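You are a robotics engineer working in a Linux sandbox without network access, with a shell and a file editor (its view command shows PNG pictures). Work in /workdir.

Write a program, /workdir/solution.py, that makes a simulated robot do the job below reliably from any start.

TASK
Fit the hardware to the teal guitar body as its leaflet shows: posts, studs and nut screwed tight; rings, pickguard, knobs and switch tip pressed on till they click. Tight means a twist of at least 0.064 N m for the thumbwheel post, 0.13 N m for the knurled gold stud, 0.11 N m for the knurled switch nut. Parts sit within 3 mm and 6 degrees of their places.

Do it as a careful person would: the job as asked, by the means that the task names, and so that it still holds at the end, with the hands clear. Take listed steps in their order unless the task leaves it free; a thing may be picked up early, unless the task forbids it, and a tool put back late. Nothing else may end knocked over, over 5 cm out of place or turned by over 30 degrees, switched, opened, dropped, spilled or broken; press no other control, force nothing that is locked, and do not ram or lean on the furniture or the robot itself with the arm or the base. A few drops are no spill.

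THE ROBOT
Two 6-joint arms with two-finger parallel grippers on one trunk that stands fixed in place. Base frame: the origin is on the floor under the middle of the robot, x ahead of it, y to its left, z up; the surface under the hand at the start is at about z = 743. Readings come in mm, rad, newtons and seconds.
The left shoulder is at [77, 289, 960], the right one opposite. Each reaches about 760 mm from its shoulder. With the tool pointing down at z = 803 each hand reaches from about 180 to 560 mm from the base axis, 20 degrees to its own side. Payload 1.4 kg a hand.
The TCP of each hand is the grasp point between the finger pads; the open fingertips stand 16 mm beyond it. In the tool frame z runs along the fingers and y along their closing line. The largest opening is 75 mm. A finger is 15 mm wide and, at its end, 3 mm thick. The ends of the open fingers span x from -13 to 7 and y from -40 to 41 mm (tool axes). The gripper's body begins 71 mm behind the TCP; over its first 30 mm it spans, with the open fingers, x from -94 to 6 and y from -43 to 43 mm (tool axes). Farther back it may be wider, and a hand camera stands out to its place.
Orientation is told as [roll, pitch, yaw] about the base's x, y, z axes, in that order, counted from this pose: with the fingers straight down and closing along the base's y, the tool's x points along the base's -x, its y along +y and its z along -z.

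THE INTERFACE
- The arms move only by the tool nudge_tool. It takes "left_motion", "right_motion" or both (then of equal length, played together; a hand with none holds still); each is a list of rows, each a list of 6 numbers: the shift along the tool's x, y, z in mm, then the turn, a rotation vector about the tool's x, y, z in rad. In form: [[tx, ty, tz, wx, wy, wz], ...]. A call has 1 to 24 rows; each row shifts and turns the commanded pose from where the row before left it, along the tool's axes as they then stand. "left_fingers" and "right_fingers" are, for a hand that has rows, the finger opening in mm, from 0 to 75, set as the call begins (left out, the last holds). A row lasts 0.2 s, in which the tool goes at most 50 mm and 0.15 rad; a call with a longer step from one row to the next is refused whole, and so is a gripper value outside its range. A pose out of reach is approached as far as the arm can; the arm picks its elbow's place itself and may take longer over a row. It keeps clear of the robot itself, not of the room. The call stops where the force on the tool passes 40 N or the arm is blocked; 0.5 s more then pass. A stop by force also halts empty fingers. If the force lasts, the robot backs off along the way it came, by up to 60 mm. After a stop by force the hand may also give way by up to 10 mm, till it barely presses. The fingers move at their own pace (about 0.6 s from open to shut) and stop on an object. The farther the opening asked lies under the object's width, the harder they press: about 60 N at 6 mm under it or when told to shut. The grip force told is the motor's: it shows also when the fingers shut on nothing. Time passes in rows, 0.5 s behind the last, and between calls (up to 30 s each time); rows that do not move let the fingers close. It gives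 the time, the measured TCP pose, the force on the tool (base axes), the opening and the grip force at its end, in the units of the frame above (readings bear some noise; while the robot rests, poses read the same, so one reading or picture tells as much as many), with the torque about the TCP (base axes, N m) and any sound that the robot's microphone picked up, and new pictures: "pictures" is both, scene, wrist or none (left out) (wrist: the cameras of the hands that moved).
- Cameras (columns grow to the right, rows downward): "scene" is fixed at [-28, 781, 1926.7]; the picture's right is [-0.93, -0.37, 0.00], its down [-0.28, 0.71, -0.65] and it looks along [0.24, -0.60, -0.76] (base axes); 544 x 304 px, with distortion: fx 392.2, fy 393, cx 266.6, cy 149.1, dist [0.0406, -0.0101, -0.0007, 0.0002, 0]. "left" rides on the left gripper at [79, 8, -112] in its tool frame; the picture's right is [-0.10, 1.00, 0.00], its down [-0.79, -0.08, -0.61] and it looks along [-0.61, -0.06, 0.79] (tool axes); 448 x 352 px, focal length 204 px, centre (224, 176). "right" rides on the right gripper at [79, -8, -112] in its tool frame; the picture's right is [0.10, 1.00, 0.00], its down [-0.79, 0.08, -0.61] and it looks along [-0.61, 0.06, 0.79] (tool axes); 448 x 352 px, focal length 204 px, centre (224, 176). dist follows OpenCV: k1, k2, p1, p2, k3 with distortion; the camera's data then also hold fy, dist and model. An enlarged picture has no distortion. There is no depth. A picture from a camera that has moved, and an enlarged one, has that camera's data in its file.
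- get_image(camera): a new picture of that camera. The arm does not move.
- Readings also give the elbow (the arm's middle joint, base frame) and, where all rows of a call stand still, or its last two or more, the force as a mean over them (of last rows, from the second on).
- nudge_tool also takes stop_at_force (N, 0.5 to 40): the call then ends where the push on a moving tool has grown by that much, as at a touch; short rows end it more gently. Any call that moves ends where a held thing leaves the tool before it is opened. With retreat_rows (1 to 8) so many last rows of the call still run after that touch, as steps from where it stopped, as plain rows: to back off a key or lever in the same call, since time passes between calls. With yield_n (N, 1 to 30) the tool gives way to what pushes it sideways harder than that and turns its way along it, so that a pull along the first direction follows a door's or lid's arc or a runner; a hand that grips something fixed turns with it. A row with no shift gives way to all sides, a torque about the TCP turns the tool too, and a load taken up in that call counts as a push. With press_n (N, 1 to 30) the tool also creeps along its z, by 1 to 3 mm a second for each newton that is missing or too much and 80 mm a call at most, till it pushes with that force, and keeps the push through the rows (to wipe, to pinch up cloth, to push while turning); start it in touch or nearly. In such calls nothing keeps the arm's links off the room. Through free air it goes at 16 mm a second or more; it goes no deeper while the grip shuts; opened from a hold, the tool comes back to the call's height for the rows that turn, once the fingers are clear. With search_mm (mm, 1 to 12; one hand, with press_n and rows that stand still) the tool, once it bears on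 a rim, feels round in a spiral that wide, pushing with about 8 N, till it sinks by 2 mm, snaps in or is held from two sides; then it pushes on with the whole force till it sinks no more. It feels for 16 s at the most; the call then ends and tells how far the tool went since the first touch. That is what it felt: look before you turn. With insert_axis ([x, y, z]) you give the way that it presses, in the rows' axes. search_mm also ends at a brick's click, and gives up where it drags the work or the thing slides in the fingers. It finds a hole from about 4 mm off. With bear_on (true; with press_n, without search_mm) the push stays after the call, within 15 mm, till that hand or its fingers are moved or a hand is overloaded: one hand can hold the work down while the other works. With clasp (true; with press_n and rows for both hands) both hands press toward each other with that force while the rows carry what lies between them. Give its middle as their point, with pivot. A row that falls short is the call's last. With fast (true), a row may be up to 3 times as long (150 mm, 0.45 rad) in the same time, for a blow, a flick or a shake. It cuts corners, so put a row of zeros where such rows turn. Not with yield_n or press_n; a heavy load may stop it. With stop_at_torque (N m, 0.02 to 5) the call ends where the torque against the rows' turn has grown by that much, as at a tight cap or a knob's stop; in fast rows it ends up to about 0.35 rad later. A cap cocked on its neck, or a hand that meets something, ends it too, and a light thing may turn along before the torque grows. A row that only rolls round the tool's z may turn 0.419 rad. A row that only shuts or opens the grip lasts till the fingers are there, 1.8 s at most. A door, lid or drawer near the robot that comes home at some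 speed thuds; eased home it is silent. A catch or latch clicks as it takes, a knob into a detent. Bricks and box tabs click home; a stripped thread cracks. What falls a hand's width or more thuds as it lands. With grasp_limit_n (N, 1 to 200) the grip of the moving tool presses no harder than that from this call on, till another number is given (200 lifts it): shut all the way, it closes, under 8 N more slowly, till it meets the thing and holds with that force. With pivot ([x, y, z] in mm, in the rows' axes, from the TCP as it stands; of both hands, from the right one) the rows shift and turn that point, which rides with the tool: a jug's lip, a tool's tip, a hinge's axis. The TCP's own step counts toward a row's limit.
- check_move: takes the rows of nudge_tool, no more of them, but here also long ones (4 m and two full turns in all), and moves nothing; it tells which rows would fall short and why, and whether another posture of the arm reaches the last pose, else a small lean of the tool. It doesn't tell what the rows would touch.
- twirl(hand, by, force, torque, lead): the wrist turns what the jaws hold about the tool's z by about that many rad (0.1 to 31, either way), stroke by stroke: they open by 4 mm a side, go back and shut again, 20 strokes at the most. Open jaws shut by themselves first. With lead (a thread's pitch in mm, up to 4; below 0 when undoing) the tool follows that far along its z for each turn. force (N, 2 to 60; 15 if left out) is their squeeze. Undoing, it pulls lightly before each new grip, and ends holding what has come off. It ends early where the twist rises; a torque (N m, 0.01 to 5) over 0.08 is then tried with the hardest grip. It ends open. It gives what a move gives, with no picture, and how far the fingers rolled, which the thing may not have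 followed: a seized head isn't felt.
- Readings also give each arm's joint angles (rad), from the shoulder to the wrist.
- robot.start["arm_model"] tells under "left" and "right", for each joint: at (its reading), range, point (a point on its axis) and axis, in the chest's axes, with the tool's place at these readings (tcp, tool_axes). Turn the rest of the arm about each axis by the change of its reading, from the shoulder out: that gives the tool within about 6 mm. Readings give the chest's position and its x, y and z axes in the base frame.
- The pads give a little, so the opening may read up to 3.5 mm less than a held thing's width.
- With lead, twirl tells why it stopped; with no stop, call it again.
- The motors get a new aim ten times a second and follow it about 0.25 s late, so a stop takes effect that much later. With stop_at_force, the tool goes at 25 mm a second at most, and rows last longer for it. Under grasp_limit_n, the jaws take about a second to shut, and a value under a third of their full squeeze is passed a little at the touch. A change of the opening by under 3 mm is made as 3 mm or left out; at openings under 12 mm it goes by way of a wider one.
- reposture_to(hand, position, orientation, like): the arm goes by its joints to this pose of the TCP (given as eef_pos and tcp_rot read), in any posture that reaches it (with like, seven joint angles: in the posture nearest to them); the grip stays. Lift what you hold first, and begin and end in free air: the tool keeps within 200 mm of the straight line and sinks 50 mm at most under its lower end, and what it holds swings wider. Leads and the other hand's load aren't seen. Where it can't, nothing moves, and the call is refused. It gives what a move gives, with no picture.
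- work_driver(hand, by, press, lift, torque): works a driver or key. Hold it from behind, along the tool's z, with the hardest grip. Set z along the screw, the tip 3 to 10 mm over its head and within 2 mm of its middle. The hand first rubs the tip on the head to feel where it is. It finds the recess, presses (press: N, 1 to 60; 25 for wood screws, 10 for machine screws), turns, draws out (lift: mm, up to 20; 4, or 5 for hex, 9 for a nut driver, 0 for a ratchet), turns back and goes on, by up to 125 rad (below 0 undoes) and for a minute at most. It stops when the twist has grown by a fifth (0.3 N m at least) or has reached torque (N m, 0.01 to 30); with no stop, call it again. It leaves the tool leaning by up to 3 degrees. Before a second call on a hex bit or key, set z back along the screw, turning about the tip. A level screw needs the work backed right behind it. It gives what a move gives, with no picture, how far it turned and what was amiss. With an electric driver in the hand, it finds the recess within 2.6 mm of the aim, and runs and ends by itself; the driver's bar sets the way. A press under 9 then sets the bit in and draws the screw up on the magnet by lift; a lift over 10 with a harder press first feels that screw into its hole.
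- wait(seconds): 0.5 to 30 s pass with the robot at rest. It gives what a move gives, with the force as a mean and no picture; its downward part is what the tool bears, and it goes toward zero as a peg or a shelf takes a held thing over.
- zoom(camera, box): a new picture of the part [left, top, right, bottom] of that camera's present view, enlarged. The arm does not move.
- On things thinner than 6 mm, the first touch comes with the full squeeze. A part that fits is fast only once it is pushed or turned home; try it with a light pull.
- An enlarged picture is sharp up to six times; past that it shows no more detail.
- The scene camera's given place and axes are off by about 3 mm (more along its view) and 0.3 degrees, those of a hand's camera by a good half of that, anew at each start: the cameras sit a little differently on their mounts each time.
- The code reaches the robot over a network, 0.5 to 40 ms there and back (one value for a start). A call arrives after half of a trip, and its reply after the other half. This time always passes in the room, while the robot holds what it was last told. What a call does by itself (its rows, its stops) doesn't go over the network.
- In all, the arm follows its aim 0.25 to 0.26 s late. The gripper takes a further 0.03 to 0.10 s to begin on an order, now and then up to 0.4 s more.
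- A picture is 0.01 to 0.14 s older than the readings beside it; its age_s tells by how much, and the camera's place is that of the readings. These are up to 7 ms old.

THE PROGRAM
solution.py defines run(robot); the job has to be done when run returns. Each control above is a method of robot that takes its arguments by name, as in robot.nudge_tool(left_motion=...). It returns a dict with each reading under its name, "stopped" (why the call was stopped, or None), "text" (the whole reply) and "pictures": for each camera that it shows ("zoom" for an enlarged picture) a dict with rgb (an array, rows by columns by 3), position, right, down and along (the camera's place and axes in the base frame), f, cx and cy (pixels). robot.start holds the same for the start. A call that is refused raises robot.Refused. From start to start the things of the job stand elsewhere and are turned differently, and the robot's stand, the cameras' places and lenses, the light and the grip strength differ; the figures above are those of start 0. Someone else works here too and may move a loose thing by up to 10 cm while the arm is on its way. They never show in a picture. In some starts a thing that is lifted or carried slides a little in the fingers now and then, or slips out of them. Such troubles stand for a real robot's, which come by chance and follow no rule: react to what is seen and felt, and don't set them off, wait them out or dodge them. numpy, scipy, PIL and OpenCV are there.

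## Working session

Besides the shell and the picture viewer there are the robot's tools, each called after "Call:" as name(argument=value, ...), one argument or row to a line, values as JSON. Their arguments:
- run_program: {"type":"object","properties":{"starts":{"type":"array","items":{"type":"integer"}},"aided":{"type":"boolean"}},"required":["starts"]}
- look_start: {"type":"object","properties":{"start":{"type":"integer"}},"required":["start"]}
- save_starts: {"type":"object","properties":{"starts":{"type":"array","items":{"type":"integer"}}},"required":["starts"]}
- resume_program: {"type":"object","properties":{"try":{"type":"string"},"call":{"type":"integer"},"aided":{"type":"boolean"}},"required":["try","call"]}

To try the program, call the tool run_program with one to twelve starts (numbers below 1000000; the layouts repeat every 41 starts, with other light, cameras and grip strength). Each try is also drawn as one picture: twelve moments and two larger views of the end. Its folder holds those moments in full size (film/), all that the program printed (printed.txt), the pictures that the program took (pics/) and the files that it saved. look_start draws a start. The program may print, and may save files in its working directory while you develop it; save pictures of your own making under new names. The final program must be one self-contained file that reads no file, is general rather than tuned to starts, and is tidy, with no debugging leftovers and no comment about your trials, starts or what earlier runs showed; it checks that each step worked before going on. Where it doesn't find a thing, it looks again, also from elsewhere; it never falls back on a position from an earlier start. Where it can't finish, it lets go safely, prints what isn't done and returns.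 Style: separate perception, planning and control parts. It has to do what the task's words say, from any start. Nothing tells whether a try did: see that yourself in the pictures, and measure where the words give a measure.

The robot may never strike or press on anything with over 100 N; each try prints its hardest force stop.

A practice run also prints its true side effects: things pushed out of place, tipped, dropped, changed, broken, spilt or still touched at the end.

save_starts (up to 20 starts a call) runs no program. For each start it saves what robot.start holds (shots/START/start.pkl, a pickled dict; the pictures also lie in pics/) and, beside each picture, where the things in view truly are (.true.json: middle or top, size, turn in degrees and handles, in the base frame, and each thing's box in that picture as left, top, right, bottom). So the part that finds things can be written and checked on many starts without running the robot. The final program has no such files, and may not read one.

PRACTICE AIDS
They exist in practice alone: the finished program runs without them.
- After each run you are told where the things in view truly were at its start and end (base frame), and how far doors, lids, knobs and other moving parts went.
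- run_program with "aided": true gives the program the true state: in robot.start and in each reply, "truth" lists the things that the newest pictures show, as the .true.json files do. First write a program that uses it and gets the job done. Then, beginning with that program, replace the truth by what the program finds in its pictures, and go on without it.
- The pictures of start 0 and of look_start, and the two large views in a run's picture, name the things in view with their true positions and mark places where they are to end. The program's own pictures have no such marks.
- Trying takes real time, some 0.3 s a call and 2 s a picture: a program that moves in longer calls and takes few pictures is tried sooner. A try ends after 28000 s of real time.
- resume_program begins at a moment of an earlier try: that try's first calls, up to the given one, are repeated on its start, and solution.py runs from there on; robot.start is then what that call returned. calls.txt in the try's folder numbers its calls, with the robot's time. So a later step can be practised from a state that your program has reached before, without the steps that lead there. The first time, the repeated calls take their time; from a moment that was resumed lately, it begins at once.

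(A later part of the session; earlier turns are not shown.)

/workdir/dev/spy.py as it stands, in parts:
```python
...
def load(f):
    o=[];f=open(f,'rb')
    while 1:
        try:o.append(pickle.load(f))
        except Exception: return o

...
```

```bash
cd /workdir && head -c 900 shots/4/pics/000_scene.true.json; echo; cat dev/steps.py | head -c 6000; echo ------; cat dev/spy.py | head -c 6000; grep -n "AMBER\|class Kind" -A1 src/20_models.py | head -50
```

```text
{"time_s": 0.0, "things": [{"name": "cream humbucker", "centre": [276.0, -596.0, 751.0], "size": [37.0, 69.0, 23.0], "yaw": -176.0, "tilt": 0, "foot_top_z": [740.0, 763.0], "box": [360, 72, 374, 87]}, {"name": "silver humbucker", "centre": [275.0, -392.0, 751.0], "size": [37.0, 69.0, 23.0], "yaw": 87.0, "tilt": 0, "foot_top_z": [740.0, 763.0], "box": [337, 99, 357, 114]}, {"name": "black humbucker", "centre": [299.0, -502.0, 751.0], "size": [37.0, 69.0, 23.0], "yaw": -56.0, "tilt": 0, "foot_top_z": [740.0, 763.0], "box": [344, 85, 362, 95]}, {"name": "saddle bridge", "centre": [320.0, 284.0, 746.0], "size": [14.0, 88.0, 12.0], "yaw": 73.0, "tilt": 0, "foot_top_z": [740.0, 752.0], "box": [230, 216, 250, 237]}, {"name": "gold tailpiece", "centre": [558.0, 189.0, 747.0], "size": [22.0, 104.0, 14.0], "yaw": 101.0, "tilt": 0, "foot_top_z": [740.0, 754.0], "box": [206, 173, 213, 181]}, {"name"
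from spy import *
def steps(F,I):
    for i in I:
        kind,seat=STEPS[i];say('=====',i,kind.name)
        try: F.do_step(kind,seat)
        except Trouble as e: say('FAILED',e)
        except SystemError: raise
        except Exception:
            import traceback;say('CRASH',''.join(l for l in traceback.format_exc().splitlines(1) if not l.startswith('    ')));F.free_hands()
        checkpoint(F,'done %d'%i)
def begin(robot):
    F=Fitter(robot);F.surveyor.calibrate();F.surveyor.look_over();checkpoint(F,'surveyed');say('missing',[p.kind.name for p in F.bench.missing]);return F
ST=int(os.getcwd().split('start')[-1]) if 'start' in os.getcwd() else None
def twist_test(F,i,n=16):
    kind,seat=STEPS[i];part=next(p for p in F.bench.parts if p.seat is not None and np.allclose(p.seat,seat))
    sw=best_sweep(F.robot.arms,F.bench,part,seat);arm=sw.arm;h=Hand(F.robot,arm,part);W=np.diag([0.6, 0.6, 0.8, 20, 20, 15])
    F.robot.travel(arm,sw.pose(sw.first,30),sw.opening+10)
    for rise,loose in ((15,4),(1,1),(0,1)):
        h.look(seat,loose);arm.glide(sw.pose(sw.first,rise),6,opening=sw.opening);arm.settle(sw.pose(sw.first,rise),PAD,W,5)
    arm.play([arm.aim],0)
    def tr():
        arm.picture();return min(truth(kind.name.split()[-1]),key=lambda t:length(np.array(t[0])-part.middle))
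    say('TW0',tr(),arm.moment,arm.force)
    for yaw in sw.yaw-np.arange(1,n)*0.025:
        h.stroke(sw,yaw,yaw,rest=0,free=False)
        say('TW',(arm.aim-arm.motors)*1e3,np.degrees(sw.yaw),int(arm.moment[2]*1000),arm.force,tr(),arm.sounds)
    arm.grip=inverse(arm.tool)@part.pose;h.let_go();say('TWend',tr())
def with_drops(F,kinds,seed=0):
    """practice only: open the fingers once in the carry of each part"""
    rng=np.random.default_rng(ST+seed);done=set();old=Hand.bring
    def bring(s,seat):
        if s.part in done or not (kinds is None or s.kind in kinds): return old(s,seat)
        done.add(s.part);arm=s.arm;f=arm.follow
        def follow(path,*a,**k):
            del arm.follow
            n=int(len(path)*rng.uniform(.2,.9));f(path[:n+1],rest=0);say('DROP',s.kind.name,origin(arm.tool@arm.grip))
            arm.play([arm.aim],arm.width+6);arm.play([arm.aim],0);raise Stopped('test drop')
        arm.follow=follow
        return old(s,seat)
    Hand.bring=bring
def tip_test(F,n):
    kind,seat=STEPS[19];part=F.bench.parts[19];h=F.fetch(part,seat);seat=h.bring(seat);arm=h.arm;level=12
    V=[(3.5,3,0),(3.5,6,0),(1.5,3,0),(1.5,6,0),(1,4,.2),(2.5,4,.2)]
    for i in range(n):
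        arm.glide(h.over(seat,level+3.5),5);h.look(seat);h.aim(seat,level);h.lower(arm.tool[2,3]-h.over(seat,level-7)[2,3])
        z0=h.look(seat)[2,3];R,force,tw=v=V[(i+ST)%len(V)]
        if z0>8.3:
            shares=np.linspace(0,1,23)[1:];radii=R*np.interp(shares,(0,.8,1),(.2,1,.1));foot=origin(F.bench.body@seat)
            sp=[shift(apply(turn(Z*6*np.pi*s),X*r))@turn_about(foot,Z*tw*np.sin(4*np.pi*s)) for s,r in zip(shares,radii)]
            arm.follow(arm.through(sp@h.over(seat,z0-1))+give(arm.base,arm.angles,foot,force)*np.minimum(shares*5,1)[:,None],free=False)
            f=arm.force;arm.relax(3);say('TRIAL',v,z0,h.look(seat)[2,3],f,arm.clicked)
        else: say('TRIAL direct')
        if arm.clicked: break
        arm.relax(2);h.lift(16-h.offset(seat)[2,3])
    h.insert(seat) if not arm.clicked else 0;h.let_go()
def drop_loop(F,I,times=2,seed=0):
    """practice only: fetch a part, let it fall on the way, and fetch it again"""
    rng=np.random.default_rng(ST+seed);S=lib.SPY
    for i in I:
        kind,seat=STEPS[i];say('=====',i,kind.name);part=min((p for p in F.bench.parts if p.kind is kind and p.seat is None),key=lambda p:F.reluctance(p,seat))
        F.reluctance=lambda p,s:0 if p is part else 1e9;F.check_tailpiece=lambda:0
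        def get(p,seat):
            F.in_hand=p
            if p.pose is None: F.surveyor.look_for(p)
            return F.fetch(p,seat)
        try:
            for k in range(times+1):
                n=S.n;h=F.persist(get,kind,seat);arm=h.arm
                if k: say('REGAINED',kind.name,S.n-n)
                if k==times: F.free_hands();break
                f=arm.follow
                def follow(path,*a,**kw):
                    del arm.follow
                    f(path[:int(len(path)*rng.uniform(.15,.9))+1],rest=0);say('DROP',kind.name,origin(arm.tool@arm.grip))
                    arm.play([arm.aim],arm.width+6);arm.play([arm.aim],0);raise Stopped('test drop')
                arm.follow=follow
                with suppress(Trouble): h.bring(seat)
                arm.__dict__.pop('follow',None);F.recover();say('LIES',[(np.round(t[0]),t[1]) for t in truth(kind.name.split()[-1])])
        except Trouble as e: say('FAILED',e)
        except SystemError: raise
        except Exception:
            import traceback;say('CRASH',''.join(l for l in traceback.format_exc().splitlines(1) if not l.startswith('    ')));F.free_hands()
        del F.reluctance,F.check_tailpiece;checkpoint(F,'done %d'%i)
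------
"""dev wrapper: logs calls and pictures of the run into its folder"""
import lib
from lib import *
CAP=[3600,62]
class Spy:
    def __init__(s,robot):
        s._r=robot;s.start=robot.start;s.Refused=robot.Refused;s.n=0;s.T={};s.t0=time.time();s.last=robot.start;s.t=0;s.truth=robot.start.get('truth')
        s.out=open('notes.txt','w');s.calls=open('calls.pkl','wb');s.pics=open('pics.pkl','wb');s.np=0;lib.SPY=s
    def say(s,*a): print('[%d %.0fs]'%(s.n,s.t),*[round(x,2) if isinstance(x,float) else x for x in a],file=s.out,flush=True)
    def __getattr__(s,name):
        def call(**kw):
            t=time.time();s.n+=1
            if s.n>CAP[0] or time.time()-s.t0>CAP[1]*60: raise SystemError('cap')
            try: r=getattr(s._r,name)(**kw)
            except s.Refused as e: s.say('REFUSED',name,e);raise
            dt=time.time()-t;e=s.T.setdefault(name,[0,0]);e[0]+=1;e[1]+=dt;s.last=r;s.t=r.get('t',s.t);s.truth=r.get('truth') or s.truth
            pickle.dump((s.n,name,kw,dt,{k:v for k,v in r.items() if k not in('pictures','text')}),s.calls)
            odd={k:v for k,v in r.items() if not k.startswith(('left_','right_','chest')) and k not in('t','text','pictures','truth','taken') and 'joints allow' not in k and 'f, cx' not in k and 'stops so far' not in k and v is not None}
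            if odd and name!='check_move': s.say('   >>',name,odd)
            return r
        return call
    def done(s):
        s.say('real %.0f cpu %.0f'%(time.time()-s.t0,time.process_time()),{k:(v[0],round(v[1])) for k,v in s.T.items()});s.calls.close();s.pics.close()
def load(f):
    o=[];f=open(f,'rb')
    while 1:
        try:o.append(pickle.load(f))
        except Exception: return o

class _P(pickle.Pickler):
    def persistent_id(s,o): return 'robot' if isinstance(o,Spy) else o.name if isinstance(o,Kind) else None
def checkpoint(R,tag):
    _P(open(f'state_{lib.SPY.n}.pkl','wb')).dump(R);say('CHECKPOINT',tag,lib.SPY.n)
def restore(spy,run,n):
    class U(pickle.Unpickler):
        def persistent_load(s,i): return spy if i=='robot' else KINDS[i]
    R=U(open(f'/workdir/runs/{run}/state_{n}.pkl','rb')).load()
    for p in R.bench.parts: [p.__dict__.setdefault(k,v) for k,v in dict(touched=False,lost_at=None).items()]
    if spy: spy.n=n
    return R
def truth(name): return [(t['centre'],t.get('tilt'),t.get('yaw'),t['foot_top_z']) for t in lib.SPY.truth or [] if name in t['name']]
5:GREEN, CREAM, GOLD, AMBER, BLACK, STEEL, TEAL = range(7)
6-
--
187:class Kind:
188-    """A kind of part, how it can lie and be held, and how it is made fast.
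--
241:                               lying=[90, 180]) for name, colour in (("black", BLACK), ("amber", AMBER)))
242-PLATE = Kind("switch plate", plate_shape(), 0, around(34), 0.0, [28.2, 9.5])
```

```bash
cd /workdir && sed -n 186,250p src/20_models.py; python - <<'E'
import json,glob,numpy as np,os
rows=[]
for s in sorted(map(int,os.listdir('shots'))):
    seen={}
    for f in glob.glob(f'shots/{s}/pics/*.true.json'):
        for t in json.load(open(f))['things']:
            m=t.get('centre')
            if m: seen[(t['name'],tuple(m))]=1
    for n,m in seen:
        r=min(np.hypot(m[0]-60,m[1]-300),np.hypot(m[0]-60,m[1]+300))
        if r>665 and any(k in n for k in ('humb','bridge','tail','plate','post','stud','pickup ring','pickguard','knob','nut','tip')): rows.append((round(r),s,n,m))
for r in sorted(rows)[::-1]: print(r)
E
ls -d runs/*_start4 runs/*_start45 runs/*_start86 runs/*_start209 2>/dev/null; cat dev/lib.py | head -40
```

```text
class Kind:
    """A kind of part, how it can lie and be held, and how it is made fast.

    folds: its rotational symmetry, 0 if round. grips: (x, y, yaw of the hand, width between the fingers);
    pinches: makeshift grips, only for moving it about. floor: the lowest the fingers may reach on it.
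    entries: the heights over its seat at which it has to find its way into or over something.
    rest: the height at which it stays till it is pressed or screwed. torque (N m) is for screwed parts.
    lying: the turns about its y with which it can rest on a table, the handiest first.
    hooks: the places by which it is drawn along. friction: the push (N) that it takes to slide it to its rest.
    """

    def __init__(self, name, shape, folds, grips, floor, entries, rest=0.0, clicks=False, torque=0.0,
                 pinches=(), lying=(), hooks=((0, 0),), friction=0.0):
        self.name, self.shape, self.folds, self.grips, self.floor = name, shape, folds, grips, floor
        self.entries, self.rest, self.clicks, self.torque, self.friction = entries, rest, clicks, torque, friction
        self.caught = max(rest + 2.5, entries[-1] - 1.8 if torque else 0)    # a thread may catch as soon as it is in
        self.pinches = list(pinches) or [(-0.16 * grips[0][3], *grips[0][1:])] * (not folds)
        self.lying, self.hooks = np.radians(lying), np.c_[hooks, np.full(len(hooks), shape.middle[2])]
        self.squat = np.ptp(shape.corners[:, :2], axis=0).max() > 1.5 * np.ptp(shape.corners[:, 2])
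        self.colours = sorted(set(shape.patches[:, 6].astype(int)))


def across(width, *places, askew=(0,)):
    return [(0, y, np.pi / 2 + yaw, width) for y in places for yaw in askew]


def around(width):
    return [(0, 0, 0, width)]


def guard_grips(*askew):
    return [(x, 0.6 + 0.052 * x, 0.052 + way + yaw, 38.9 - 0.104 * x + 16 * abs(yaw))
            for x in (0, -19, 19) for way in (0, np.pi) for yaw in askew]


POST = Kind("thumbwheel post", post_shape(), 0, around(17.2), 10.0, [9.0], 3.0, torque=0.064, lying=[90, 118, 58])
STUD = Kind("gold stud", stud_shape(), 0, around(19.2), 19.0, [12.2], 6.0, torque=0.13, lying=[90, 70, 180])
NUT = Kind("switch nut", nut_shape(), 0, around(19.2), 1.5, [25.2, 7.1], 5.0, torque=0.11, lying=[90])
TAILPIECE = Kind("tailpiece", tailpiece_shape(), 2, across(17.2, 0, -14, 14), 1.5, [3.1], lying=[90, 180],
                 pinches=across(22, -41, 41, askew=(-0.25, 0, 0.25)) + across(24, -20, 20, askew=(-0.4, 0.4)),
                 hooks=[(0, -22), (0, 22)])
BRIDGE = Kind("bridge", bridge_shape(), 2, across(14.1, 0, -16, 16), 1.8, [13.0], lying=[90, 141],
              pinches=across(14.1, -34, 34) + across(21, -32, 32, askew=(-0.4, 0.4)), hooks=[(0, -18), (0, 18)])
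HUMBUCKERS = [Kind(f"{name} humbucker", humbucker_shape(colour), 2, across(37, 0, -14, 14) + around(69), 13.5, [12.0],
                   pinches=across(37, -27, 27) + across(44, -25, 25, askew=(-0.35, 0.35)),
                   lying=[90, 180], hooks=[(0, -29), (0, 29)])
              for name, colour in (("black", BLACK), ("silver", STEEL), ("cream", CREAM))]
RING = Kind("pickup ring", ring_shape(), 2, across(46.1, 0, -12, 12), 1.8, [11.1], 1.25, clicks=True,
            pinches=across(46.1, -30, 30) + [(0, 40 * side, 0, 10) for side in (-1, 1)]
            + [(21 * side, y, np.pi / 2, 4) for side in (-1, 1) for y in (-18, 0)],
            lying=[90], hooks=[(0, -40), (0, 40), (-21, 0), (21, 0)])
PICKGUARD = Kind("pickguard", pickguard_shape(), 1, guard_grips(0), -3.2, [6.0], 1.25, clicks=True,
                 pinches=guard_grips(-0.35, 0.35), hooks=[(-30, 0), (30, 0)])
TONE_KNOB, VOLUME_KNOB = (Kind(f"{name} knob", knob_shape(colour), 0, around(25), 3.0, [11.0], 1.25, clicks=True,
                               lying=[90, 180]) for name, colour in (("black", BLACK), ("amber", AMBER)))
PLATE = Kind("switch plate", plate_shape(), 0, around(34), 0.0, [28.2, 9.5])
TIP = Kind("switch tip", tip_shape(), 0, around(10.5), 4.0, [13.0], 8.0, clicks=True, lying=[90], friction=3.5)

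# The leaflet's steps: what goes where, as the seated part's pose in the body's frame.
STEPS = [(kind, shift(*place, height)) for kind, places, height in [
    (POST, POST_HOLES, -8.6), (TAILPIECE, [np.mean(STUD_HOLES, 0)], 0), (STUD, STUD_HOLES, -9.2),
    (BRIDGE, [np.mean(POST_HOLES, 0)], 8.4), *[(kind, [place], -12) for kind, place in zip(HUMBUCKERS, CAVITIES)],
    (RING, CAVITIES, 0), (PICKGUARD, [np.mean(GUARD_PINS, 0)], 6), (TONE_KNOB, TONE_POTS, 3),
    (VOLUME_KNOB, VOLUME_POTS, 3), (PLATE, [SWITCH], 0), (NUT, [SWITCH], 3), (TIP, [SWITCH], 16)] for place in places]
(731, 9, 'pickup ring', (712.0, -631.0, 744.0))
(722, 4, 'amber volume knob', (759.0, 118.0, 748.0))
(716, 19, 'gold tailpiece', (736.0, 65.0, 747.0))
(708, 8, 'gold tailpiece', (736.0, 88.0, 747.0))
(695, 18, 'pickup ring', (741.0, -440.0, 744.0))
(684, 16, 'saddle bridge', (742.0, 247.0, 746.0))
(683, 19, 'pickup ring', (685.0, -575.0, 744.0))
(683, 14, 'pickup ring', (687.0, -570.0, 744.0))
(683, 3, 'knurled gold stud', (743.0, 290.0, 753.0))
(681, 0, 'pickup ring', (734.0, -398.0, 744.0))
(666, 17, 'pickup ring', (710.0, -444.0, 744.0))
runs/009_start4
runs/010_start4
runs/021_start4
runs/024_start4
runs/029_start4
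runs/032_start4
runs/033_start4
runs/034_start4
runs/036_start4
runs/040_start45
import glob,sys,os
for _f in sorted(glob.glob(os.environ.get('SRC','/workdir/src')+'/*.py')):
    exec(compile(open(_f).read(),_f,'exec'),globals())
import pickle,time,json
np.set_printoptions(precision=2,suppress=True,linewidth=200)
cv2.setNumThreads(1)
def topic(p):
    c=np.eye(4);c[:3,:3]=Rotation.from_matrix(np.stack([p['right'],p['down'],p['along']],1)).as_matrix();c[:3,3]=p['position']
    return Picture(p['rgb'],p['f'],(p['cx'],p['cy']),c)
def draw(pic,items,screens=(),k=1,crop=None,flip=True):
    im=cv2.resize(pic.rgb[...,::-1],None,fx=k,fy=k,interpolation=cv2.INTER_CUBIC)
    U=[]
    for n,(sh,pose) in enumerate(items):
        P,T,S,*_=sh.outline_from(pose,pic.eye,[*screens,*pic.hand],pic.shows)
        if not len(P): continue
        a=pic.project(P-T*S[:,None]*.25)*k-.5;b=pic.project(P+T*S[:,None]*.25)*k-.5;U.append(a)
        for u,v in zip(a,b): cv2.line(im,tuple(map(int,u*16)),tuple(map(int,v*16)),[(0,0,255),(255,0,255),(255,0,0)][n%3],1,cv2.LINE_AA,4)
    if crop and U:
        c=(U[0].min(0)+U[0].max(0))/2;im=cv2.getRectSubPix(im,crop,(float(int(c[0])),float(int(c[1]))))
    return np.ascontiguousarray(im[::-1,::-1] if flip else im)
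SPY=None
def say(*a):
    a=[round(float(x),2) if isinstance(x,(float,np.floating)) else x for x in a]
    SPY.say(*a) if SPY else print(*a)
def pack(p): return (cv2.imencode('.jpg',p.rgb[...,::-1],[1,97,cv2.IMWRITE_JPEG_SAMPLING_FACTOR,0x111111])[1],p.f,p.centre,p.camera,[s.corners for s in p.hand])
def unpack(t): return Picture(np.ascontiguousarray(cv2.imdecode(t[0],1)[...,::-1]),*t[1:4],[Solid(c) for c in t[4]])
def keep(tag,p,**kw):
    if SPY: pickle.dump(dict(tag=tag,n=SPY.n,pic=pack(p),**kw),SPY.pics);SPY.pics.flush()
KINDS={k.name:k for k,_ in STEPS}
def six(T): return np.r_[origin(T),np.degrees(rotvec(T))]
job_run=run;del run
```

```bash
cd /workdir && for r in 033_start4 034_start4 036_start4 040_start45; do echo "#### $r"; grep -n -i -A14 "===== 1[56] amber" runs/$r/notes.txt | cut -c1-210 | head -40; done | head -c 9000; grep -n "#D" src/80_skills.py | sed -n 1,20p | cut -c1-220
```

```text
#### 033_start4
1636:[1563 1754s] ===== 15 amber knob
1637-[1563 1754s] plan amber knob n 1 total 0.0 pick 0.0 put 0.0 left tilt -0.02 -0.0 from [528.3  298.94 746.82] to 0 [ 315.24 -108.36  788.06] mins [ 0. inf] [0. 0.]
1638-[1567 1762s]   attitude 0.02 0.89 99.65 [(0.0, 0.89, 100), (2.2, 0.51, 1), (3.1, 0.98, 68)]
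1639-[1567 1762s]   part 18 sup 0.89 hue 1.0 merit 0.89 moved [ 0.14 -4.08  0.67] lean 0.02 foot -1.64
1640-[1567 1762s] plan amber knob n 1 total 0.0 pick 0.0 put 0.0 left tilt 0.0 -0.0 from [528.44 294.86 747.49] to 0 [ 315.24 -108.36  788.06] mins [ 0. inf] [0. 0.]
1641-[1571 1770s]   attitude 0.01 0.87 95.09 [(0.0, 0.88, 96), (2.0, 0.53, 5), (3.1, 0.99, 69)]
1642-[1571 1770s]   part 18 sup 0.87 hue 0.9 merit 0.87 moved [-0.09  0.29 -1.05] lean 0.01 foot -2.68
1643-[1571 1770s] plan amber knob n 1 total 0.0 pick 0.0 put 0.0 left tilt 0.0 -0.0 from [528.35 295.15 746.44] to 0 [ 315.24 -108.36  788.06] mins [ 0. inf] [0. 0.]
1644-[1572 1773s]    settle 0 [-0.6  -0.19 -0.3  -0.02  0.06  0.05] 0.33
1645-[1573 1773s]   part 5 sup 0.86 hue 0.75 merit 0.83 moved [ 0.58 -0.88  0.47] lean 0.01 foot -2.21
1646-[1573 1773s]  take 18.45 [-0.02 -1.06  0.17] [-0.9  0.3 -0.1]
1647-[1574 1774s]    settle 0 [-0.25 -0.81 -2.09 -0.04  0.19 -0.08] 2.7
1648-[1575 1775s]    settle 1 [-0.4   0.41 -0.12  0.34  0.48 -0.19] 0.53
1649-[1576 1775s]   part 5 sup 0.9 hue 0.69 merit 0.84 moved [ 0.45  0.68 -0.1 ] lean 0.01 foot -2.31
1650-[1576 1775s]  take 0 [ 0.05  1.09 -0.22] [ 0.2  0.2 -0.9]
--
1686:[1610 1804s] ===== 16 amber knob
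1687-[1610 1804s] drag amber knob 6.23 [-25.06   6.93   0.  ] tilt 0.96 side 0.82 [-0.02  0.02 15.61]
1688-[1614 1814s]   attitude 0.0 0.92 99.01 [(0.0, 0.92, 99), (1.4, 0.62, 16), (3.1, 0.98, 63)]
1689-[1614 1814s]   part 18 sup 0.92 hue 0.94 merit 0.92 moved [ 0.51 -4.1   1.87] lean 0.0 foot -0.69
1690-[1614 1814s] drag amber knob 6.31 [-25.02   7.06   0.  ] tilt 0.96 side -0.82 [ 0.   -0.   15.57]
1691-[1618 1824s]   attitude 0.01 0.9 93.95 [(0.0, 0.9, 95), (1.8, 0.46, -7), (3.1, 0.93, 68)]
1692-[1618 1824s]   part 8 sup 0.9 hue 0.97 merit 0.9 moved [ 0.55  0.05 -1.43] lean 0.01 foot -2.12
1693-[1633 1838s]   assigned amber knob 0.88 [757.15 106.74 747.14] 0.01
1694-[1633 1838s] drag amber knob 6.16 [-25.06   6.95   0.  ] tilt 0.96 side 0.82 [-0.02  0.07 15.67]
1695-[1636 1845s]   attitude 0.0 0.92 98.58 [(0.0, 0.91, 98), (1.4, 0.66, 22), (3.1, 0.96, 62)]
1696-[1636 1845s]   part 18 sup 0.92 hue 0.92 merit 0.92 moved [-0.45 -3.72  1.25] lean 0.0 foot -0.74
1697-[1636 1845s] drag amber knob 6.19 [-25.02   7.07   0.  ] tilt 0.96 side -0.82 [ 0.   -0.   15.57]
1698-[1638 1854s]    >> nudge_tool {'stopped': 'stopped in row 18 (left hand): the force on the tool passed its limit at 40 N (the readings are from after the stop); the commanded pose is now the measured one',
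1699-[1638 1854s] TROUBLE the left arm: stopped in row 18 (left hand): the force on the tool passed its limit at 40 N (the readings are from after the stop); the commanded pose is now the measured one [('fit_pa
1700-[1647 1869s] body again 0.61 [-1.26  3.32  1.07 -0.25 -1.45  0.2 ]
#### 034_start4
37:[128 117s] ===== 15 amber knob
38-[128 117s] plan amber knob n 1 total 0.0 pick 0.0 put 0.0 left tilt -0.01 -0.0 from [529.45 298.89 745.66] to 0 [ 318.4  -107.69  788.13] mins [ 0. inf] [0. 0.]
39-[133 154s]   attitude [(0.0, 0.89, 80), (0.0, 0.89, 80), (1.8, 0.45, -11), (3.1, 0.98, 53)]
40-[133 154s]   part sup 0.89 hue 1.0 merit 0.89 moved [-0.46 -2.98  0.57] lean 0.01 z 738.5
41-[133 154s] plan amber knob n 1 total 0.0 pick 0.0 put 0.0 left tilt 0.0 -0.0 from [528.99 295.91 746.23] to 0 [ 318.4  -107.69  788.13] mins [ 0. inf] [0. 0.]
42-[137 163s]   attitude [(0.0, 0.87, 75), (0.0, 0.88, 75), (1.9, 0.52, 2), (3.1, 0.97, 52)]
43-[137 163s]   part sup 0.88 hue 0.9 merit 0.88 moved [-0.5   0.03 -1.14] lean 0.01 z 737.36
44-[137 163s] plan amber knob n 1 total 0.0 pick 0.0 put 0.0 left tilt 0.0 -0.0 from [528.49 295.94 745.08] to 0 [ 318.4  -107.69  788.13] mins [ 0. inf] [0. 0.]
45-[138 165s]    settle 0 [ 1.13  0.59 -0.32  0.04 -0.18 -0.16] 0.65
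46-[139 165s]   part sup 0.87 hue 0.69 merit 0.82 moved [ 0.54 -1.04  0.38] lean 0.01 z 737.74
47-[139 165s]  take 18.45 [ 1.67 -0.45  0.06] [-0.3 -0.4  0.6]
48-[140 166s]    settle 0 [ 0.97  0.17 -0.38 -0.2  -0.33  0.25] 0.91
49-[141 166s]   part sup 0.91 hue 0.73 merit 0.87 moved [ 0.28  0.6  -0.11] lean 0.01 z 737.63
50-[141 166s]  take 0 [ 1.25  0.77 -0.49] [0.  0.2 1.2]
51-[142 168s]  closed 23.8 12.25 31 [-0.87  0.21  1.41]
--
85:[172 191s] ===== 16 amber knob
86-[172 191s] drag amber knob 6.16 [-25.12   6.7    0.  ] tilt 0.97 side -0.82 [-0.04  0.11 15.72]
87-[175 198s]   attitude [(0.0, 0.89, 69), (0.0, 0.9, 70), (1.6, 0.46, -5), (3.1, 0.95, 49)]
88-[175 198s]   part sup 0.9 hue 0.97 merit 0.9 moved [ 1.91 -8.66  3.14] lean 0.0 z 739.38
89-[175 198s] drag amber knob 6.39 [-25.05   6.97   0.  ] tilt 0.96 side -0.82 [-0.   -0.   15.57]
90-[179 202s]   attitude [(0.0, 0.9, 67), (0.0, 0.9, 67), (1.7, 0.44, -8), (3.1, 0.91, 43)]
91-[179 202s]   part sup 0.9 hue 0.9 merit 0.9 moved [-0.28 -0.52  0.11] lean 0.0 z 739.49
92-[194 214s]   assigned amber knob 0.88 [757.86 107.97 745.6 ] 0.01
93-[194 214s] drag amber knob 6.18 [-25.07   6.9    0.  ] tilt 0.96 side -0.82 [-0.    0.08 15.67]
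94-[197 221s]   attitude [(0.0, 0.9, 69), (0.0, 0.9, 69), (1.7, 0.45, -5), (3.1, 0.94, 47)]
95-[197 221s]   part sup 0.9 hue 0.96 merit 0.9 moved [ 0.09 -2.98  0.61] lean 0.0 z 738.49
96-[197 221s] drag amber knob 6.22 [-25.04   7.     0.  ] tilt 0.96 side 0.82 [-0.   -0.   15.57]
97-[202 232s]   attitude [(0.0, 0.91, 58), (0.0, 0.91, 59), (1.7, 0.41, -8), (3.1, 0.95, 41)]
98-[202 232s]   part sup 0.91 hue 0.81 merit 0.91 moved [-0.47  0.27  0.7 ] lean 0.0 z 739.19
99-[217 244s]   assigned amber knob 0.87 [755.64 109.69 745.4 ] 0.01
#### 036_start4
#### 040_start45
42:        say(' lifted', height, arm.tool[2, 3] - start[2, 3], arm.force)  #D
79:                say(' take', height, arm.miss(self.above(grasp, height), PAD)[:3], arm.force)  #D
90:        say(' closed', arm.opening, narrowest, widest, arm.force)  #D
137:        say(' down', six(inverse(target) @ arm.tool @ arm.grip), (arm.aim - arm.links) * 1e3, arm.lead_at(arm.motors)[1] * 1e3)  #D
162:        say(' dragged', arm.force, origin(arm.tool) - origin(low))  #D
165:        keep('drag', arm.picture_of(part.corners, 40), kind=self.kind.name, pose=shift(way * .7) @ part.pose)  #D
185:        say(' at', six(self.offset(seat)), 'F', arm.force, 'open', arm.opening)  #D
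242:                say(' MISSED')  #D
252:        say(' pressed', force, arm.force, arm.sounds, six(inverse(self.bench.body @ seat) @ arm.tool @ arm.grip))  #D
286:            say('  twist', (self.arm.aim - self.arm.motors)[5] * 1e3, sweep.yaw, self.arm.moment, self.arm.force)  #D
307:            say('  stopped', sweep.yaw, sweep.first, sweep.last)  #D
360:            say(' stroke', turned, sweep.first, sweep.last, sweep.opening, arm.moment, arm.force, arm.opening)  #D
```

```bash
cd /workdir && for r in 033_start4 034_start4 036_start4 040_start45; do echo "#### $r"; grep -n -i "assigned amber\|dragged\|drag amber\|plan amber\|TROUBLE\|FAILED" runs/$r/notes.txt | cut -c1-170 | head -36; done | head -c 12000; ls runs/036_start4 runs/040_start45 | grep state
```

```text
#### 033_start4
30:[128 116s]   assigned amber knob 0.94 [758.64 106.71 746.57] 0.0
31:[128 116s]   assigned amber knob 0.9 [528.3  298.94 746.82] 0.02
445:[520 616s] TROUBLE the gold stud is not seated [('fit_part', 89)]
944:[944 1166s] TROUBLE the fingers missed the gold stud [('fit_part', 86), ('screw', 257), ('check_grip', 66)]
1185:[1164 1380s] TROUBLE the right arm: stopped in row 7 (right hand): the held thing left the tool; the commanded pose is now the measured one [('fit_part', 71), ('fetc
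1637:[1563 1754s] plan amber knob n 1 total 0.0 pick 0.0 put 0.0 left tilt -0.02 -0.0 from [528.3  298.94 746.82] to 0 [ 315.24 -108.36  788.06] mins [ 0. inf] [0. 0.]
1640:[1567 1762s] plan amber knob n 1 total 0.0 pick 0.0 put 0.0 left tilt 0.0 -0.0 from [528.44 294.86 747.49] to 0 [ 315.24 -108.36  788.06] mins [ 0. inf] [0. 0.]
1643:[1571 1770s] plan amber knob n 1 total 0.0 pick 0.0 put 0.0 left tilt 0.0 -0.0 from [528.35 295.15 746.44] to 0 [ 315.24 -108.36  788.06] mins [ 0. inf] [0. 0.]
1687:[1610 1804s] drag amber knob 6.23 [-25.06   6.93   0.  ] tilt 0.96 side 0.82 [-0.02  0.02 15.61]
1690:[1614 1814s] drag amber knob 6.31 [-25.02   7.06   0.  ] tilt 0.96 side -0.82 [ 0.   -0.   15.57]
1693:[1633 1838s]   assigned amber knob 0.88 [757.15 106.74 747.14] 0.01
1694:[1633 1838s] drag amber knob 6.16 [-25.06   6.95   0.  ] tilt 0.96 side 0.82 [-0.02  0.07 15.67]
1697:[1636 1845s] drag amber knob 6.19 [-25.02   7.07   0.  ] tilt 0.96 side -0.82 [ 0.   -0.   15.57]
1699:[1638 1854s] TROUBLE the left arm: stopped in row 18 (left hand): the force on the tool passed its limit at 40 N (the readings are from after the stop); the commande
1701:[1660 1880s]   assigned amber knob 0.88 [757.66 105.69 746.68] 0.01
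1702:[1660 1880s] drag amber knob 6.19 [-25.05   6.98   0.  ] tilt 0.96 side -0.82 [-0.    0.04 15.62]
1705:[1663 1887s] drag amber knob 6.21 [-25.02   7.08   0.  ] tilt 0.96 side -0.82 [-0.   -0.   15.57]
1708:[1681 1903s]   assigned amber knob 0.89 [758.47 105.71 744.37] 0.01
1709:[1681 1903s] drag amber knob 6.23 [-25.05   6.97   0.  ] tilt 0.97 side 0.82 [-0.04  0.06 15.66]
1712:[1684 1910s] drag amber knob 6.27 [-25.02   7.09   0.  ] tilt 0.96 side -0.82 [ 0.   -0.   15.57]
1715:[1703 1934s]   assigned amber knob 0.8 [755.9  106.2  746.02] 0.01
1716:[1703 1934s] drag amber knob 6.11 [-25.05   6.98   0.  ] tilt 0.96 side -0.82 [-0.02  0.06 15.65]
1719:[1706 1941s] drag amber knob 6.19 [-25.02   7.08   0.  ] tilt 0.96 side -0.82 [-0.   -0.   15.57]
1722:[1724 1958s]   assigned amber knob 0.89 [756.36 107.26 747.66] 0.0
1723:[1724 1958s] drag amber knob 6.12 [-25.06   6.94   0.  ] tilt 0.96 side 0.82 [ 0.01  0.04 15.62]
1726:[1727 1965s] drag amber knob 6.04 [-25.01   7.09   0.  ] tilt 0.96 side -0.82 [ 0.   -0.   15.57]
1729:[1746 1989s]   assigned amber knob 0.81 [751.34 107.42 746.28] 0.01
1730:[1746 1989s] drag amber knob 5.97 [-25.05   6.98   0.  ] tilt 0.97 side 0.82 [-0.03  0.06 15.66]
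1733:[1749 1996s] drag amber knob 5.98 [-25.01   7.09   0.  ] tilt 0.96 side -0.82 [ 0.   -0.   15.57]
1736:[1768 2020s]   assigned amber knob 0.8 [749.54 107.45 746.76] 0.01
1737:[1768 2020s] drag amber knob 5.51 [-23.66 -10.78   0.  ] tilt 0.96 side -0.82 [25.22  9.65  9.62]
1740:[1771 2027s] drag amber knob 5.96 [-25.01   7.09   0.  ] tilt 0.96 side -0.82 [-0.   -0.   15.57]
1743:[1789 2044s]   assigned amber knob 0.8 [749.11 107.6  746.12] 0.01
1744:[1789 2044s] drag amber knob 4.99 [-14.65  21.48   0.  ] tilt 1.02 side -0.62 [ 11.35 -17.62  12.61]
1747:[1792 2049s] drag amber knob 5.95 [-25.     7.14   0.  ] tilt 0.96 side 0.82 [-0.   -0.   15.57]
1750:[1811 2070s]   assigned amber knob 0.89 [748.87 107.14 745.18] 0.01
#### 034_start4
30:[128 117s]   assigned amber knob 0.93 [759.1  113.66 743.96] 0.01
31:[128 117s]   assigned amber knob 0.91 [529.45 298.89 745.66] 0.01
38:[128 117s] plan amber knob n 1 total 0.0 pick 0.0 put 0.0 left tilt -0.01 -0.0 from [529.45 298.89 745.66] to 0 [ 318.4  -107.69  788.13] mins [ 0. inf] [0. 0.]
41:[133 154s] plan amber knob n 1 total 0.0 pick 0.0 put 0.0 left tilt 0.0 -0.0 from [528.99 295.91 746.23] to 0 [ 318.4  -107.69  788.13] mins [ 0. inf] [0. 0.]
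44:[137 163s] plan amber knob n 1 total 0.0 pick 0.0 put 0.0 left tilt 0.0 -0.0 from [528.49 295.94 745.08] to 0 [ 318.4  -107.69  788.13] mins [ 0. inf] [0. 0.]
86:[172 191s] drag amber knob 6.16 [-25.12   6.7    0.  ] tilt 0.97 side -0.82 [-0.04  0.11 15.72]
89:[175 198s] drag amber knob 6.39 [-25.05   6.97   0.  ] tilt 0.96 side -0.82 [-0.   -0.   15.57]
92:[194 214s]   assigned amber knob 0.88 [757.86 107.97 745.6 ] 0.01
93:[194 214s] drag amber knob 6.18 [-25.07   6.9    0.  ] tilt 0.96 side -0.82 [-0.    0.08 15.67]
96:[197 221s] drag amber knob 6.22 [-25.04   7.     0.  ] tilt 0.96 side 0.82 [-0.   -0.   15.57]
99:[217 244s]   assigned amber knob 0.87 [755.64 109.69 745.4 ] 0.01
100:[217 244s] drag amber knob 6.07 [-25.08   6.86   0.  ] tilt 0.96 side -0.82 [-0.    0.07 15.66]
103:[220 251s] drag amber knob 6.12 [-25.05   6.98   0.  ] tilt 0.96 side -0.82 [-0.   -0.   15.57]
106:[239 268s]   assigned amber knob 0.9 [753.2  110.03 745.3 ] 0.01
107:[239 268s] drag amber knob 6.0 [-25.08   6.87   0.  ] tilt 0.96 side -0.82 [-0.01  0.07 15.67]
110:[242 274s] drag amber knob 6.04 [-25.04   6.98   0.  ] tilt 0.96 side -0.82 [-0.   -0.   15.57]
113:[261 290s]   assigned amber knob 0.87 [750.03 110.85 744.96] 0.01
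114:[261 290s] drag amber knob 5.42 [-23.61 -10.9    0.  ] tilt 0.96 side -0.82 [24.68 10.96  9.6 ]
117:[264 297s] drag amber knob 5.96 [-25.04   6.98   0.  ] tilt 0.96 side -0.82 [-0.   -0.   15.57]
120:[283 314s]   assigned amber knob 0.99 [749.45 110.4  744.96] 0.01
121:[283 314s] drag amber knob 5.3 [-23.62 -10.88   0.  ] tilt 0.96 side -0.82 [24.98 10.28  9.55]
124:[286 321s] drag amber knob 5.92 [-25.04   7.     0.  ] tilt 0.96 side -0.82 [-0.   -0.   15.57]
127:[305 338s]   assigned amber knob 0.88 [746.5  111.19 745.35] 0.01
128:[305 338s] drag amber knob 4.85 [-23.62 -10.88   0.  ] tilt 1.02 side 0.61 [24.88 10.52 12.4 ]
131:[308 343s] drag amber knob 5.52 [-14.65  21.48   0.  ] tilt 0.96 side 0.82 [ 16.07 -25.33   9.57]
134:[327 361s]   assigned amber knob 0.97 [748.19 124.57 745.73] 0.01
135:[327 361s] TROUBLE the amber knob does not get to its place [('fit_part', 107), ('set_in', 83), ('fetch', 142)]
137:[345 382s]   assigned amber knob 0.81 [746.45 124.51 745.3 ] 0.01
138:[345 382s] drag amber knob 4.28 [-25.19   6.44   0.  ] tilt 0.96 side 0.82 [29.02 -7.56  9.82]
141:[348 389s] drag amber knob 4.38 [-23.46 -11.2    0.  ] tilt 1.02 side 0.61 [24.42 11.51 12.36]
144:[367 405s]   assigned amber knob 0.96 [730.09 114.09 745.05] 0.01
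145:[367 405s] drag amber knob 0.4 [-25.05   6.95   0.  ] tilt 0.9 side 0.78 [29.22 -6.79  9.71]
146:[367 405s] drag amber knob 0.4 [-25.05   6.95   0.  ] tilt 0.9 side 0.78 [29.22 -6.79  9.71]
149:[370 413s] drag amber knob 0.36 [-25.02   7.06   0.  ] tilt 0.9 side -0.78 [29.19 -6.94  9.56]
152:[390 436s]   assigned amber knob 0.97 [711.64 119.98 745.16] 0.01
153:[390 436s] plan amber knob n 85 total 12.18 pick 4.63 put 2.99 left tilt 0.86 0.86 from [711.64 119.98 745.16] to 10 [518.   236.   740.13] mins [4.63  inf] [0. 0.]
#### 036_start4
30:[128 118s]   assigned amber knob 0.92 [758.35 113.57 743.47] 0.02
31:[128 118s]   assigned amber knob 0.89 [529.84 296.33 746.44] 0.01
100:[183 200s] TROUBLE test drop [('fit_part', 112), ('set_in', 88), ('bring', 39), ('bring', 169), ('travel', 16), ('move', 30), ('follow', 37)]
251:[316 314s] TROUBLE test drop [('fit_part', 112), ('set_in', 88), ('bring', 39), ('bring', 169), ('travel', 16), ('move', 30), ('follow', 37)]
#### 040_start45
30:[128 114s]   assigned amber knob 0.91 [759.61 108.13 745.58] 0.01
31:[128 114s]   assigned amber knob 0.86 [527.33 298.42 745.8 ] 0.01
65:[163 199s] TROUBLE a pose is out of the left arm's reach [('get', 65), ('fetch', 175), ('draw_nearer', 187), ('draw_nearer', 146), ('glide', 228), ('line', 225), ('thr
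232:[447 593s] TROUBLE the black humbucker is not where it was [('get', 65), ('fetch', 178), ('take', 99), ('seize', 89), ('straddle', 69), ('sight', 43), ('sight_part', 
240:[493 700s] TROUBLE the black humbucker is not where it was [('get', 65), ('fetch', 173), ('approach', 198), ('approach', 56), ('sight', 43), ('sight_part', 32), ('ado
252:[508 732s] TROUBLE the black humbucker is not where it was [('get', 65), ('fetch', 173), ('approach', 198), ('approach', 56), ('sight', 43), ('sight_part', 32), ('ado
269:[571 885s] TROUBLE the black humbucker is not where it was [('get', 65), ('fetch', 173), ('approach', 198), ('approach', 56), ('sight', 43), ('sight_part', 32), ('ado
state_128.pkl
state_169.pkl
state_248.pkl
state_299.pkl
state_371.pkl
state_128.pkl
state_324.pkl
```

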